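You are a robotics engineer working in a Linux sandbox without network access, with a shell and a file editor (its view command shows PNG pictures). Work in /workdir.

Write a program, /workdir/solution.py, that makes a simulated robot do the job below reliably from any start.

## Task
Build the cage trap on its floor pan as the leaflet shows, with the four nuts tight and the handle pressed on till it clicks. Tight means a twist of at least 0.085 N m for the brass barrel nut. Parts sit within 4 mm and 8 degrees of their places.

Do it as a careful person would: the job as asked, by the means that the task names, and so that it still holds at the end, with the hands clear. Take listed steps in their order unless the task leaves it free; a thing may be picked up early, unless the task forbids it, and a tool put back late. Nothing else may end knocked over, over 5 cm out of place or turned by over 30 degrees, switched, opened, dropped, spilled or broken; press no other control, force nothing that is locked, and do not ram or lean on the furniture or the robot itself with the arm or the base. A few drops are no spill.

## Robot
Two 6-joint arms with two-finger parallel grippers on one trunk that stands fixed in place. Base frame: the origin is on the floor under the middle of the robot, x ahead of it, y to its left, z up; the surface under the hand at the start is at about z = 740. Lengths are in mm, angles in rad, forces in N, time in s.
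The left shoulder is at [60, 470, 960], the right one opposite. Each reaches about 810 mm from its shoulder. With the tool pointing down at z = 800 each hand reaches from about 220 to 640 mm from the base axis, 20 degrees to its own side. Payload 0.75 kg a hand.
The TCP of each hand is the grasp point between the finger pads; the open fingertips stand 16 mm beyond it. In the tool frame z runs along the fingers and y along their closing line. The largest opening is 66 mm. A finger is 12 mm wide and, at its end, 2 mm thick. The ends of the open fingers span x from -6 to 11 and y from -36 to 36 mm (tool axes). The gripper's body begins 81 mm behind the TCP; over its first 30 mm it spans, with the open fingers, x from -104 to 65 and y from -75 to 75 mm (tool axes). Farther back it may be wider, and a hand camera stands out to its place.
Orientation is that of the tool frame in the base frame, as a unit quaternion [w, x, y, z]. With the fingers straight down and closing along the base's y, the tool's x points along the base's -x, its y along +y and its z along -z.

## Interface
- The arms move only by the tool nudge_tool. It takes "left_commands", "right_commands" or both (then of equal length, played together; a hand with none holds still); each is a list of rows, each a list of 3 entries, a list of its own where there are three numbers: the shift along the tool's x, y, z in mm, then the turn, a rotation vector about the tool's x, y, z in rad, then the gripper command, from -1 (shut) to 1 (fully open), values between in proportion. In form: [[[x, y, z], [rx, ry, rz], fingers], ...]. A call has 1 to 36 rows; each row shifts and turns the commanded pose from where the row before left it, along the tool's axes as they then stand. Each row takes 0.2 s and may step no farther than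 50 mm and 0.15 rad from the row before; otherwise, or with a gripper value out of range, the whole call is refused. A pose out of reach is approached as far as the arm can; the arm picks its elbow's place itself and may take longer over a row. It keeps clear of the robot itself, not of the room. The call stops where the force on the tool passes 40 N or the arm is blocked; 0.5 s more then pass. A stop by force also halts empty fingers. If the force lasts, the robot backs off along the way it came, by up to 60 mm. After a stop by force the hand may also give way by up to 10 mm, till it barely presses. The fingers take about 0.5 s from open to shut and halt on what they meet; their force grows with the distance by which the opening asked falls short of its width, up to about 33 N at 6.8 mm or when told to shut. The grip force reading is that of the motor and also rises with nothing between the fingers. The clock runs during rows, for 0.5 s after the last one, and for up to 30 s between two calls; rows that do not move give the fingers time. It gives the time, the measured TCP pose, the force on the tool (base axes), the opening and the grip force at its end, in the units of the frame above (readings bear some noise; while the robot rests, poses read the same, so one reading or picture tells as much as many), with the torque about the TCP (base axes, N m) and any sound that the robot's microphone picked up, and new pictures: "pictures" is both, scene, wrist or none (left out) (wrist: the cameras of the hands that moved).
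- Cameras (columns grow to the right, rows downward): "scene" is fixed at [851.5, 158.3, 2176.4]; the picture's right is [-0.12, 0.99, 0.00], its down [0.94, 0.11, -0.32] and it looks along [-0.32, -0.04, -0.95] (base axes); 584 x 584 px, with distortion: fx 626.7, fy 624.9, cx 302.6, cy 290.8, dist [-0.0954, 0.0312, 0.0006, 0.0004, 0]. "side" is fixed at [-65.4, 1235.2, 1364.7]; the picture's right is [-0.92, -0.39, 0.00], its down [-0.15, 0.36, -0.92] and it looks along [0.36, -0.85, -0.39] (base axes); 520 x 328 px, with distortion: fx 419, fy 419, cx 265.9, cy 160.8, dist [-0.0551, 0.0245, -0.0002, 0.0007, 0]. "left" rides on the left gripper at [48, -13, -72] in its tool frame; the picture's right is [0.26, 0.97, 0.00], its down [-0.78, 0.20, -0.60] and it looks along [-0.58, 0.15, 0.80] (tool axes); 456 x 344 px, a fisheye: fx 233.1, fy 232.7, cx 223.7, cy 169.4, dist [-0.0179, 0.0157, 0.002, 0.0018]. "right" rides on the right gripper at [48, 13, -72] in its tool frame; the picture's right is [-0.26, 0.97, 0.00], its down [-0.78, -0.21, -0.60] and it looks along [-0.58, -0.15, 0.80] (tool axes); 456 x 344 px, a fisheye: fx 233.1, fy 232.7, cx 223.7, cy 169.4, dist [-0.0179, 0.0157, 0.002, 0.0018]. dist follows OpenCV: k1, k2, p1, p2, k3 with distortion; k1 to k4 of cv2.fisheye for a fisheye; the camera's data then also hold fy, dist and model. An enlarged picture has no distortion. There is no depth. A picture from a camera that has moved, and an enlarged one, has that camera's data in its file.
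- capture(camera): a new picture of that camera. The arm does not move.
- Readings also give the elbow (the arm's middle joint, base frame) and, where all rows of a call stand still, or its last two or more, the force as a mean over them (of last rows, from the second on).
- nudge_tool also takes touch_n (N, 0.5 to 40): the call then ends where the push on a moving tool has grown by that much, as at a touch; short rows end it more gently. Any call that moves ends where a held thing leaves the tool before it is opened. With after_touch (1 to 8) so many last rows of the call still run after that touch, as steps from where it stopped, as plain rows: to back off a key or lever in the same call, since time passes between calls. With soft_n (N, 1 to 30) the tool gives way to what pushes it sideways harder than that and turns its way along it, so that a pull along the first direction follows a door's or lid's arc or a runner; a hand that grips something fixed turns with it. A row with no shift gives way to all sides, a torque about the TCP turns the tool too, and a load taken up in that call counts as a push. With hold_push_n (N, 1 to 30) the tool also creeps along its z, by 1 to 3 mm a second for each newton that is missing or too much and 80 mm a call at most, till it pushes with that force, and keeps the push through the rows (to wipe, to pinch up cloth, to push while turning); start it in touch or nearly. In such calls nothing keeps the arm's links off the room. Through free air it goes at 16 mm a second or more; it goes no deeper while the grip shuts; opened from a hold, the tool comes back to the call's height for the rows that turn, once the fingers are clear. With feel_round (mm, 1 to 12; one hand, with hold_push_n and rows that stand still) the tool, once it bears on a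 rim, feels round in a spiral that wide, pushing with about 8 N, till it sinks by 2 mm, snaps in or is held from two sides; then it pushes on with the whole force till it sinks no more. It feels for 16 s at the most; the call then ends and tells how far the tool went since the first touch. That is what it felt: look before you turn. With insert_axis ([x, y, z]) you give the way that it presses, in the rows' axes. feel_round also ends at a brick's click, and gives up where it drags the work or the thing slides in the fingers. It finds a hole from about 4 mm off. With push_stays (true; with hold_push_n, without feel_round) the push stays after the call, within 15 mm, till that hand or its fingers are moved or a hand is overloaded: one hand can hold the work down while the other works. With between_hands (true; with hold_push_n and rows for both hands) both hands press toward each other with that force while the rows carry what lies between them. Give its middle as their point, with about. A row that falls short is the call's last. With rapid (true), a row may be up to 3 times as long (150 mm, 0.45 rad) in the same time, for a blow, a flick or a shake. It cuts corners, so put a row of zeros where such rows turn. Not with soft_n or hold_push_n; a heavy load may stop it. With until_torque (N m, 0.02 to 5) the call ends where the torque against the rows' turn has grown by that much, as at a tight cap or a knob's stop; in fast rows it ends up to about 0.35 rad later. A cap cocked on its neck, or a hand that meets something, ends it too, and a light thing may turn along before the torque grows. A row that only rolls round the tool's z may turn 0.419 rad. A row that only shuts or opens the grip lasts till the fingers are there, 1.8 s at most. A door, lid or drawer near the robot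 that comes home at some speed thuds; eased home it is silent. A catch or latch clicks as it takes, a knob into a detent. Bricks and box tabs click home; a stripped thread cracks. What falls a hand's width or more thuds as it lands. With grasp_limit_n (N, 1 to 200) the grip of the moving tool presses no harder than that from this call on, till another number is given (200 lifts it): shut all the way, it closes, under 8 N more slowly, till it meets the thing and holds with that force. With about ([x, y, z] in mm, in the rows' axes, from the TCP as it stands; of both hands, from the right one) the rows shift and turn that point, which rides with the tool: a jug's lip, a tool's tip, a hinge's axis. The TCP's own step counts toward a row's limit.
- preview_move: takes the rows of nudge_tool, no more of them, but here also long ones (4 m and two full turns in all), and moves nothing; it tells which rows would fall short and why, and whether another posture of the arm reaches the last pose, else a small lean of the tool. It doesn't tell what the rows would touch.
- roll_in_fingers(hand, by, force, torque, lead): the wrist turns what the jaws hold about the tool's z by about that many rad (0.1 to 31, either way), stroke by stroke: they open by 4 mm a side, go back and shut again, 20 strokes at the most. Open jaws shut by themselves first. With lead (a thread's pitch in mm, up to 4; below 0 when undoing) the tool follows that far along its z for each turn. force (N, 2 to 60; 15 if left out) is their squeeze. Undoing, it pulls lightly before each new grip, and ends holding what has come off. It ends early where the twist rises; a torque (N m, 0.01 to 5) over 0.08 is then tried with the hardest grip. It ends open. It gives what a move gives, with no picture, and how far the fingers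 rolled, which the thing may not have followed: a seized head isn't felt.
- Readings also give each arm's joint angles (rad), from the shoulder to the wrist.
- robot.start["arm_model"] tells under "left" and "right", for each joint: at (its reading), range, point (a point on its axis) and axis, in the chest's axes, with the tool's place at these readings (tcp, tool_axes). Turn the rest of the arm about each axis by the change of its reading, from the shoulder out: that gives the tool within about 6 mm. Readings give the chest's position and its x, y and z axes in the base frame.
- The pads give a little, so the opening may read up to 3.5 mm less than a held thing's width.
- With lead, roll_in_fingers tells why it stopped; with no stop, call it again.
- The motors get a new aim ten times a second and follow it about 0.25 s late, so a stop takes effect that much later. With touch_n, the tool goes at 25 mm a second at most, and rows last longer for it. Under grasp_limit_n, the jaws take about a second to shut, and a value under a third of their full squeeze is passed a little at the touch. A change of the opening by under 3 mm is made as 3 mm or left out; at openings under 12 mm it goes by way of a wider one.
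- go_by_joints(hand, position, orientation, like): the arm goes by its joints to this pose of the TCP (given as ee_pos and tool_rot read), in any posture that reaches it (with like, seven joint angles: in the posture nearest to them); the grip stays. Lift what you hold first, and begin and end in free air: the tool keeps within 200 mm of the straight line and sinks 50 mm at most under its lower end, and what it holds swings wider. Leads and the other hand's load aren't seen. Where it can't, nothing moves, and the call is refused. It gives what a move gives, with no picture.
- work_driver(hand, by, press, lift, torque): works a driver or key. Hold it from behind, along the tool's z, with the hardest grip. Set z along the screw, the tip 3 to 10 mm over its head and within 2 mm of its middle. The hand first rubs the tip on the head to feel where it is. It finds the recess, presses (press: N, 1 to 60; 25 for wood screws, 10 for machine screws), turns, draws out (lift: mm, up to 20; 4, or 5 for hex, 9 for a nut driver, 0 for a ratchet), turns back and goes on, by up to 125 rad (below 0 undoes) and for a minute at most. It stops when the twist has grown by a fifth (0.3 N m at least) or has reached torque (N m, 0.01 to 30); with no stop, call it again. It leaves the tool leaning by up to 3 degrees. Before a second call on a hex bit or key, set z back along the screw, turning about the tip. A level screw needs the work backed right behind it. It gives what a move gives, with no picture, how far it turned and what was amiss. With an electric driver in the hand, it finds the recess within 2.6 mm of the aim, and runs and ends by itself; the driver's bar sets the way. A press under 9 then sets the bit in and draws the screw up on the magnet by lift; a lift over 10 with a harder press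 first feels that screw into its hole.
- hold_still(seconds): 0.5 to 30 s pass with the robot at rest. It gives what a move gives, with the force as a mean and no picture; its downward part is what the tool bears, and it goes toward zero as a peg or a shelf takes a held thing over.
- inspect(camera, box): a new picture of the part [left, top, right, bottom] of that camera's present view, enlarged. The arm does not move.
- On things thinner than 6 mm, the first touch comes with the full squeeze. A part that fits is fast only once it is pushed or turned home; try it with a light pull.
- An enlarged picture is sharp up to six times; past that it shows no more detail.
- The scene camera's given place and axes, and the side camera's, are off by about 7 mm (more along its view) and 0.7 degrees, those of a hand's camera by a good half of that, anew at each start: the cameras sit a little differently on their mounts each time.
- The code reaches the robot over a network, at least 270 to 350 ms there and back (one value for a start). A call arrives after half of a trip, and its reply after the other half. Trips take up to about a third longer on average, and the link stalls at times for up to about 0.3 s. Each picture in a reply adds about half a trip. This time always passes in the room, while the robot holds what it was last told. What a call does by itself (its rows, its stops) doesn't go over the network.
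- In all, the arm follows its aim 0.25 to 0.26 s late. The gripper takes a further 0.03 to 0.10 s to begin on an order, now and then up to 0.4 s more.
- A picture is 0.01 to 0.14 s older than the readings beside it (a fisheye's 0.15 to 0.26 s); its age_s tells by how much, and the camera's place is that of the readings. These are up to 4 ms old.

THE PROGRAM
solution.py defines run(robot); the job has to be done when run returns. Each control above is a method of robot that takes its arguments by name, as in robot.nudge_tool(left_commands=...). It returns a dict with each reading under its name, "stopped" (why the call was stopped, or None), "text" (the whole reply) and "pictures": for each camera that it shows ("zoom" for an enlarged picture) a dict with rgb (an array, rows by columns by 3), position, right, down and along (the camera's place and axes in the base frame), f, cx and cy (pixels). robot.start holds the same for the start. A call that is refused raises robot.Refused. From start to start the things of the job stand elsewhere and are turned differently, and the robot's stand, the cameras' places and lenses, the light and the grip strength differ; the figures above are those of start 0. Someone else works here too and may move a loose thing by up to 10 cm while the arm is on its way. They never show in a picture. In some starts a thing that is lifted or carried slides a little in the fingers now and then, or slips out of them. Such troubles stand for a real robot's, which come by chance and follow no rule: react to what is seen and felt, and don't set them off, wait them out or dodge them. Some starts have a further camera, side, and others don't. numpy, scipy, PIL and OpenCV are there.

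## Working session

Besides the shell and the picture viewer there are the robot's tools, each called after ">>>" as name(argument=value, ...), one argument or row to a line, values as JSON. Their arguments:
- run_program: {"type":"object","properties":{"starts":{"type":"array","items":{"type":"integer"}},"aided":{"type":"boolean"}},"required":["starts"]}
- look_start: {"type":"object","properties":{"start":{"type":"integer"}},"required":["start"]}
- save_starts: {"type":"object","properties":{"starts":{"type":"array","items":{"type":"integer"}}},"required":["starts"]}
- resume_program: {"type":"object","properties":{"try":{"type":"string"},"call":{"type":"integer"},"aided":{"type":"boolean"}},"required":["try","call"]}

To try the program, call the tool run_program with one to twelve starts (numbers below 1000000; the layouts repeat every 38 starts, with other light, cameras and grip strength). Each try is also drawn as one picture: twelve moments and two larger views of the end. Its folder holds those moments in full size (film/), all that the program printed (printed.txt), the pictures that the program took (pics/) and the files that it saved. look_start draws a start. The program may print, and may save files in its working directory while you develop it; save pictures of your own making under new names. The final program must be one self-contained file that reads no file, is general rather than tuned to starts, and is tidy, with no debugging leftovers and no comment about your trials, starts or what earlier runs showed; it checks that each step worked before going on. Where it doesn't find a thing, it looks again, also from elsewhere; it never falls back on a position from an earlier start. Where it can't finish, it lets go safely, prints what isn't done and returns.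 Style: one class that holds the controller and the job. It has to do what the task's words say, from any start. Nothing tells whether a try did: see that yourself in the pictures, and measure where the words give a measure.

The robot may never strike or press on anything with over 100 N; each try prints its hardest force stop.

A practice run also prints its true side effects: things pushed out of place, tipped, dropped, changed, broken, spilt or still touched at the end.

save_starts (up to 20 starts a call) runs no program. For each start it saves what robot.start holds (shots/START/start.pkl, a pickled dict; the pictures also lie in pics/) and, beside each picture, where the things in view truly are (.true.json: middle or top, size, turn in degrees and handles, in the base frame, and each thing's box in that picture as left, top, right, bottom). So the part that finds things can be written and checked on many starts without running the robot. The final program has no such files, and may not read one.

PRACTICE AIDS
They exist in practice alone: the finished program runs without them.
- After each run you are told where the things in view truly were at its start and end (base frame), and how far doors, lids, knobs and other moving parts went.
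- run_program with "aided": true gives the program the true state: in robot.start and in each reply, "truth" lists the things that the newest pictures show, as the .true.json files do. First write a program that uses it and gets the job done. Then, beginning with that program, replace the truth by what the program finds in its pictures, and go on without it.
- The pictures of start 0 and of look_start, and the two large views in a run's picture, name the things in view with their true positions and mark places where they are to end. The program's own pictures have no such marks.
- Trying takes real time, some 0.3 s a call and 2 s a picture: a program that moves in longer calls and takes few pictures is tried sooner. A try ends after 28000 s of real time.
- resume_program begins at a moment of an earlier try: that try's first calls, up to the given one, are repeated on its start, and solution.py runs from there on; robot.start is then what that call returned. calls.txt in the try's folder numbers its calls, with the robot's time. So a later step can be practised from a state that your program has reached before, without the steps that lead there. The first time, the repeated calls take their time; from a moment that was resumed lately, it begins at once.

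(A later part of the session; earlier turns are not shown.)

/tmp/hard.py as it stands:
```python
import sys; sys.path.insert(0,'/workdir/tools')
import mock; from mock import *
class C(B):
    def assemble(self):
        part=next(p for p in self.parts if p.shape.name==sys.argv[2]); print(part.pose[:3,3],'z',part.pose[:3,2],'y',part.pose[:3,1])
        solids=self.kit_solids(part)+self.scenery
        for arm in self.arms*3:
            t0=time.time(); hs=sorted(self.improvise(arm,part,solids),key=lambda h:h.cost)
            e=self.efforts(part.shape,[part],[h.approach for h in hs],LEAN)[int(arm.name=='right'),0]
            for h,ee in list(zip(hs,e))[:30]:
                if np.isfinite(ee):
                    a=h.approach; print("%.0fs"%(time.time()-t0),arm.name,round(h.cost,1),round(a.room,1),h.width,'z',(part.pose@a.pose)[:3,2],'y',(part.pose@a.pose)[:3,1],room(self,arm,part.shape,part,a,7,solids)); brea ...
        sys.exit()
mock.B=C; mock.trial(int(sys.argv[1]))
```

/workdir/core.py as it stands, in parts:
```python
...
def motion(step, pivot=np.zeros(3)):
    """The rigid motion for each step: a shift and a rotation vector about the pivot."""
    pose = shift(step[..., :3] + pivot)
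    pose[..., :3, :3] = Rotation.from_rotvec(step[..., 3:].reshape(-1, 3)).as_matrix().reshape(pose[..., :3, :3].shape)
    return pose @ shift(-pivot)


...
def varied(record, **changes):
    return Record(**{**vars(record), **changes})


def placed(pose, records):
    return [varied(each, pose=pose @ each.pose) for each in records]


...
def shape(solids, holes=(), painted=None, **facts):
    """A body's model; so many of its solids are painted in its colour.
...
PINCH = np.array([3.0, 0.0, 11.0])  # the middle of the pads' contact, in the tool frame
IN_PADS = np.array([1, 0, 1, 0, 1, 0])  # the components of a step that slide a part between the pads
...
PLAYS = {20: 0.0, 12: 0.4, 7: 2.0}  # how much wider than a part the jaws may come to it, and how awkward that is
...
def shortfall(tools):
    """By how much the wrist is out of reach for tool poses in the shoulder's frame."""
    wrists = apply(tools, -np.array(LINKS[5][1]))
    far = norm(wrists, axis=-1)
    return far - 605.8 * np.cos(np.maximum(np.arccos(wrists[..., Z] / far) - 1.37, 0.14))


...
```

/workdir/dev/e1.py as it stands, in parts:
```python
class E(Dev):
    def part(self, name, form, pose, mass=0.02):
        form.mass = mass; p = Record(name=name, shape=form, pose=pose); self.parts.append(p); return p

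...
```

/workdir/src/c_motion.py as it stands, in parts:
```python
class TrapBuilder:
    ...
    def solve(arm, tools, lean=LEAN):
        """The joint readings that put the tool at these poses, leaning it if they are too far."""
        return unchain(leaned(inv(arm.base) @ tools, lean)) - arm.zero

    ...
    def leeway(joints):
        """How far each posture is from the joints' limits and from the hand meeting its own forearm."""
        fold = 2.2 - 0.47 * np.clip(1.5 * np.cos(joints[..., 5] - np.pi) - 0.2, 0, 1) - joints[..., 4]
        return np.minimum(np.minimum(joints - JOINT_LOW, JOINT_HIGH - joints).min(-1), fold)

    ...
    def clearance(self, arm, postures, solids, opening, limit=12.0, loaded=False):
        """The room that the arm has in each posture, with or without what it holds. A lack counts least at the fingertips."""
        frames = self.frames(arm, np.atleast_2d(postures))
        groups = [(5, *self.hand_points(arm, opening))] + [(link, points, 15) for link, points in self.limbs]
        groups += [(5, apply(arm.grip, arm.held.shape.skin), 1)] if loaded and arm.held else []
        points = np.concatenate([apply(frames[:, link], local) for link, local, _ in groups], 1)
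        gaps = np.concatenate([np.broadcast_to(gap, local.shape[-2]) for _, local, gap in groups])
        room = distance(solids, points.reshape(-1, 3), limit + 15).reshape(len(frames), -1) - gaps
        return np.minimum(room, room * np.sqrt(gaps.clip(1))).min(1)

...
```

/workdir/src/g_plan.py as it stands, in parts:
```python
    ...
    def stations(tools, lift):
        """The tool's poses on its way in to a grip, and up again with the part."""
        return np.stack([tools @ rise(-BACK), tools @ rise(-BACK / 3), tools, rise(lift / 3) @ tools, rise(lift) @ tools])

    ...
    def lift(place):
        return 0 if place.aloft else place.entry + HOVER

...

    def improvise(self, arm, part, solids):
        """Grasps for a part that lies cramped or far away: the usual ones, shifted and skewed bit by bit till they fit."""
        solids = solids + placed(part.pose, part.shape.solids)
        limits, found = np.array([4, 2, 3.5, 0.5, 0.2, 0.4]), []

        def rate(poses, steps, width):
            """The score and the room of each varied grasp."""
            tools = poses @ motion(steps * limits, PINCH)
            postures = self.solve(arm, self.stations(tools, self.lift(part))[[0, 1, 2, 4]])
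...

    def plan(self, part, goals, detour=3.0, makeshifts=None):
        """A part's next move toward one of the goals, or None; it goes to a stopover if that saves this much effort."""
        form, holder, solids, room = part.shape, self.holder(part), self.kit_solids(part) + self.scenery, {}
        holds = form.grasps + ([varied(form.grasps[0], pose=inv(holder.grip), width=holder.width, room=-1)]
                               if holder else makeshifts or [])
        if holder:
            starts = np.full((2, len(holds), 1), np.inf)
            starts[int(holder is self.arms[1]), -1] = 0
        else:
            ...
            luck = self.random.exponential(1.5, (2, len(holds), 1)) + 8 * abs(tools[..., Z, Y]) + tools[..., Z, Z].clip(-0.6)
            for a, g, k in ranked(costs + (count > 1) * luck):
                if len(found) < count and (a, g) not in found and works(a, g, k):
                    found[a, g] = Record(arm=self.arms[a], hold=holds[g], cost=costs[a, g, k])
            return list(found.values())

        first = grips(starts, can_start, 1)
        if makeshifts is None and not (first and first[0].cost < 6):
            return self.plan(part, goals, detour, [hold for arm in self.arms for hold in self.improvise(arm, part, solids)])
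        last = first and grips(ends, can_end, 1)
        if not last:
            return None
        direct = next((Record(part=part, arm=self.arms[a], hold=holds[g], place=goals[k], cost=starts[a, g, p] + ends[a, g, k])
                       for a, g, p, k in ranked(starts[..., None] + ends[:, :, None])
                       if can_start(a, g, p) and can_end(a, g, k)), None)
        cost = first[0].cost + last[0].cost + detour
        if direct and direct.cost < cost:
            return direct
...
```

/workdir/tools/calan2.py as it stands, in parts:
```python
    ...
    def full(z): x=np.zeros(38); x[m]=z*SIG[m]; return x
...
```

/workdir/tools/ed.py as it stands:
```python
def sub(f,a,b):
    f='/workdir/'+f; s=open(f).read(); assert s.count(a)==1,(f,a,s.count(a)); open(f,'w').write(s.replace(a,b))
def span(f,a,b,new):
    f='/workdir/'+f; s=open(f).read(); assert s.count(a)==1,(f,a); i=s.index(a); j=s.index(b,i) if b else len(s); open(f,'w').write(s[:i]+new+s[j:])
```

```bash
cd /workdir && cat > /tmp/e.py <<'EOF'
import sys; sys.path.insert(0,'/workdir/tools')
from ed import *
sub('src/c_motion.py','room * np.sqrt(gaps.clip(1))','room * (1 + gaps / 10)')
span('src/g_plan.py','    def improvise(self','    def plan(self','''    def improvise(self, arm, part, solids, holds):
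        """Grasps for a part that lies cramped or far away: some of one width, shifted and skewed bit by bit till they fit."""
        solids, limits = solids + placed(part.pose, part.shape.solids), np.array([4, 2, 3.5, 0.5, 0.2, 0.4])
        poses, draw = part.pose @ np.array([hold.pose for hold in holds]), self.random.uniform

        def rate(picks, steps):
            """The score and the room of each varied grasp."""
            tools = poses[picks] @ motion(steps * limits, PINCH)
            postures = self.solve(arm, self.stations(tools, self.lift(part))[[0, 1, 2, 4]])
            lack = shortfall(inv(arm.base) @ tools).clip(0) + 100 * (0.01 - self.leeway(postures).min(0)).clip(0)
            room, near = np.full(lack.shape, -99.0), lack < 20
            if near.any():
                room[near] = np.min([self.clearance(arm, some[near], solids, holds[0].width + min(PLAYS), 1)
                                     for some in postures], 0)
            return np.c_[room.clip(max=1) - lack - 0.5 * (steps ** 2).sum(1), room]

        picks, steps = self.random.integers(len(holds), size=40000), draw(-1, 1, (40000, 6)) * draw(0, 1.5, (40000, 1)).clip(0, 1)
        kept = np.argsort(shortfall(inv(arm.base) @ poses[picks] @ motion(steps * limits, PINCH)).clip(0))[:900]
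        picks, steps, ratings = picks[kept], steps[kept], rate(picks[kept], steps[kept])
        for size in np.geomspace(0.3, 0.03, 14):
            order = np.argsort(-ratings[:, 0])
            distinct = order[np.sort(np.unique(picks[order], return_index=True)[1])[:8]]
            kept = np.r_[distinct, order[:10]]
            parents = np.tile(kept, 7)
            tries = np.clip(steps[parents] + self.random.normal(0, size, (len(parents), 6)), -1, 1)
            ratings = np.r_[ratings[kept], rate(picks[parents], tries)]
            picks, steps = picks[np.r_[kept, parents]], np.r_[steps[kept], tries]
        for pick, step, room in zip(picks[:len(distinct)], steps, (ratings[:, 1] - 0.8).clip(-6, 0)):
            hold = holds[pick]
            askew = varied(hold, pose=hold.pose @ motion(step * limits, PINCH), room=room,
                           cost=hold.cost + 3 * step @ step - 2 * room)
            yield varied(askew, pose=hold.pose @ motion(step * limits * IN_PADS, PINCH), approach=askew)

''')
sub('src/g_plan.py','''            return self.plan(part, goals, detour, [hold for arm in self.arms for hold in self.improvise(arm, part, solids)])
''','''            kinds = [list(kind) for _, kind in itertools.groupby(form.grasps, lambda hold: hold.width)]
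            return self.plan(part, goals, detour, [hold for arm in self.arms for kind in kinds
                                                   for hold in self.improvise(arm, part, solids, kind)])
''')
EOF
python3 /tmp/e.py && python3 tools/build.py && cd tools && sed -i 's/hs=sorted(self.improvise(arm,part,solids)/hs=sorted([h for _,k in itertools.groupby(part.shape.grasps,lambda h:h.width) for h in self.improvise(arm,part,solids,list(k))]/' /tmp/hard.py; export OMP_NUM_THREADS=1; python3 /tmp/hard.py 14 lever > /tmp/a.txt & python3 /tmp/hard.py 16 handle; wait; cat /tmp/a.txt; (timeout 400 python3 mock.py 10 14 4  2>&1 | cut -c1-400 > /tmp/m1.txt & timeout 400 python3 mock.py 16 19 1 2>&1 | cut -c1-400; wait; cat /tmp/m1.txt)
```

```text
[ 127.56 -112.03   -8.79] z [ 1.   -0.03  0.  ] y [ 0.03  1.   -0.  ]
9s right 14.2 -3.9 15 z [ 0.49  0.17 -0.86] y [ 0.87 -0.1   0.48] (-3.1, (-3.3, 2, array([-13.38, -27.12, -14.  ]), array([ 111.92, -159.55,   -0.83])), 0.05)
7s right 15.4 -4.4 15 z [ 0.49  0.2  -0.85] y [-0.87  0.16 -0.46] (-3.6, (-3.4, 2, array([13.46, 23.35, -6.  ]), array([ 118.31, -151.33,   -5.51])), 0.05)
7s right 14.8 -6.0 15 z [ 0.48  0.22 -0.85] y [ 0.88 -0.15  0.45] (-6.8, (-6.1, 2, array([-13.38, -27.12, -14.  ]), array([ 112.97, -157.48,   -3.67])), 0.04)
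[122.17  79.49   0.07] z [ 0. -0.  1.] y [ 0.72 -0.69 -0.  ]
4s left 12.1 -6.0 14 z [ 0.38 -0.33 -0.87] y [0.66 0.75 0.  ] (-7.0, (-3.7, 1, array([ 20., -28., -94.]), array([ 46.59, 108.49, 106.84])), 0.08)
3s left 12.1 -6.0 14 z [ 0.45 -0.39 -0.8 ] y [0.68 0.73 0.02] (-7.6, (-4.5, 2, array([ 28.8 , -28.  , -75.33]), array([ 49.22, 107.37,  63.17])), 0.17)
3s left 12.5 -6.0 14 z [ 0.37 -0.3  -0.88] y [0.7  0.71 0.05] (-8.2, (-4.6, 2, array([ 37.6 , -28.  , -75.33]), array([ 49.4 , 107.29,  69.64])), 0.05)
16 (50, -50) OK sim 1020 calls 437 pics 152 cpu 41 plan 32 route 4  |trea L3 |cup R |guar L |post Rair~0.50/-5.5[handle] Ldown[handle] Ldown~0.22/-0.1[lever] Rdown L,  R,  R,  R |pane L8,  L |pane L |roof R |nut Rdown L (l2.1/30),  R (r2.1/30),  R (l5.2/0),  R (r5.2/0) |hand L3.0 |leve R |shut Lair R
19 (50, -150) OK sim 978 calls 420 pics 142 cpu 20 plan 12 route 4  |trea R |cup R |guar L |post Rdown L10,  R,  R,  R |pane Lair R,  L |pane L |roof R |nut Rdown2~0.22/0.0 R (l1.6/45),  R (r5.2/0),  R (l2.5/30),  R (r5.2/0) |hand R3.0 |leve R |shut Lair R
1 (50, 50) OK sim 994 calls 436 pics 152 cpu 31 plan 24 route 3  |trea L |cup L |guar L |post Ldown~0.03/0.0[lever] Rdown L,  Rdown L,  L,  R |pane L,  L |pane L |roof Rair L |nut L~0.02/0.0 (l5.2/0),  R (l1.3/45),  Rdown L (l5.2/0),  R (l2.0/23) |hand Rair L3.0 |leve L |shut L
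10 (50, -100) OK sim 1088 calls 465 pics 159 cpu 35 plan 25 route 4  |trea R |cup R |guar L |post Rair~0.15/0.0[handle] Ldown[handle] Rdown L,  R,  R,  R |pane Lair R,  L |pane L |roof R |nut R (l2.0/45),  R (r2.2/15),  R (l5.2/0),  R (r5.2/0) |hand Rdown R3.0 |leve Rdown2 Rdown R |shut Lair R
14 (50, -50) OK sim 996 calls 430 pics 147 cpu 36 plan 27 route 5  |trea L3 |cup R |guar L |post Rdown L,  R,  R,  R |pane L,  L |pane L |roof R |nut Rdown L (l2.0/23),  R (r2.0/23),  R (l5.2/0),  R (r5.2/0) |hand Rair L3.0 |leve Ldown~0.46/-4.3 R |shut Lair R
4 (0, 50) OK sim 950 calls 410 pics 140 cpu 72 plan 64 route 3  |trea L |cup L |guar L |post L,  R,  L,  R |pane L,  L |pane L |roof Rair L |nut L (l5.2/0),  R (r2.0/45),  Rdown L (l5.2/0),  L~0.01/0.0 (l2.4/8) |hand R3.0 |leve Rdown2~0.05/0.0 R |shut L
```

```bash
cd /workdir; ls; wc -l src/*.py dev/*.py
```

```text
cal0.pkl
core.py
dev
m0.png
m1.png
meas.pkl
pics
runs
shots
solution.py
src
start0
tools
v
   217 src/a_head.py
   318 src/b_kit.py
   304 src/c_motion.py
   200 src/d_vision.py
    65 src/e_calib.py
   167 src/f_find.py
   182 src/g_plan.py
   351 src/h_job.py
    60 dev/click.py
   111 dev/e1.py
    14 dev/e2.py
    30 dev/e3.py
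    21 dev/e4.py
    22 dev/e5.py
   131 dev/harness.py
     7 dev/job.py
  2200 total
```

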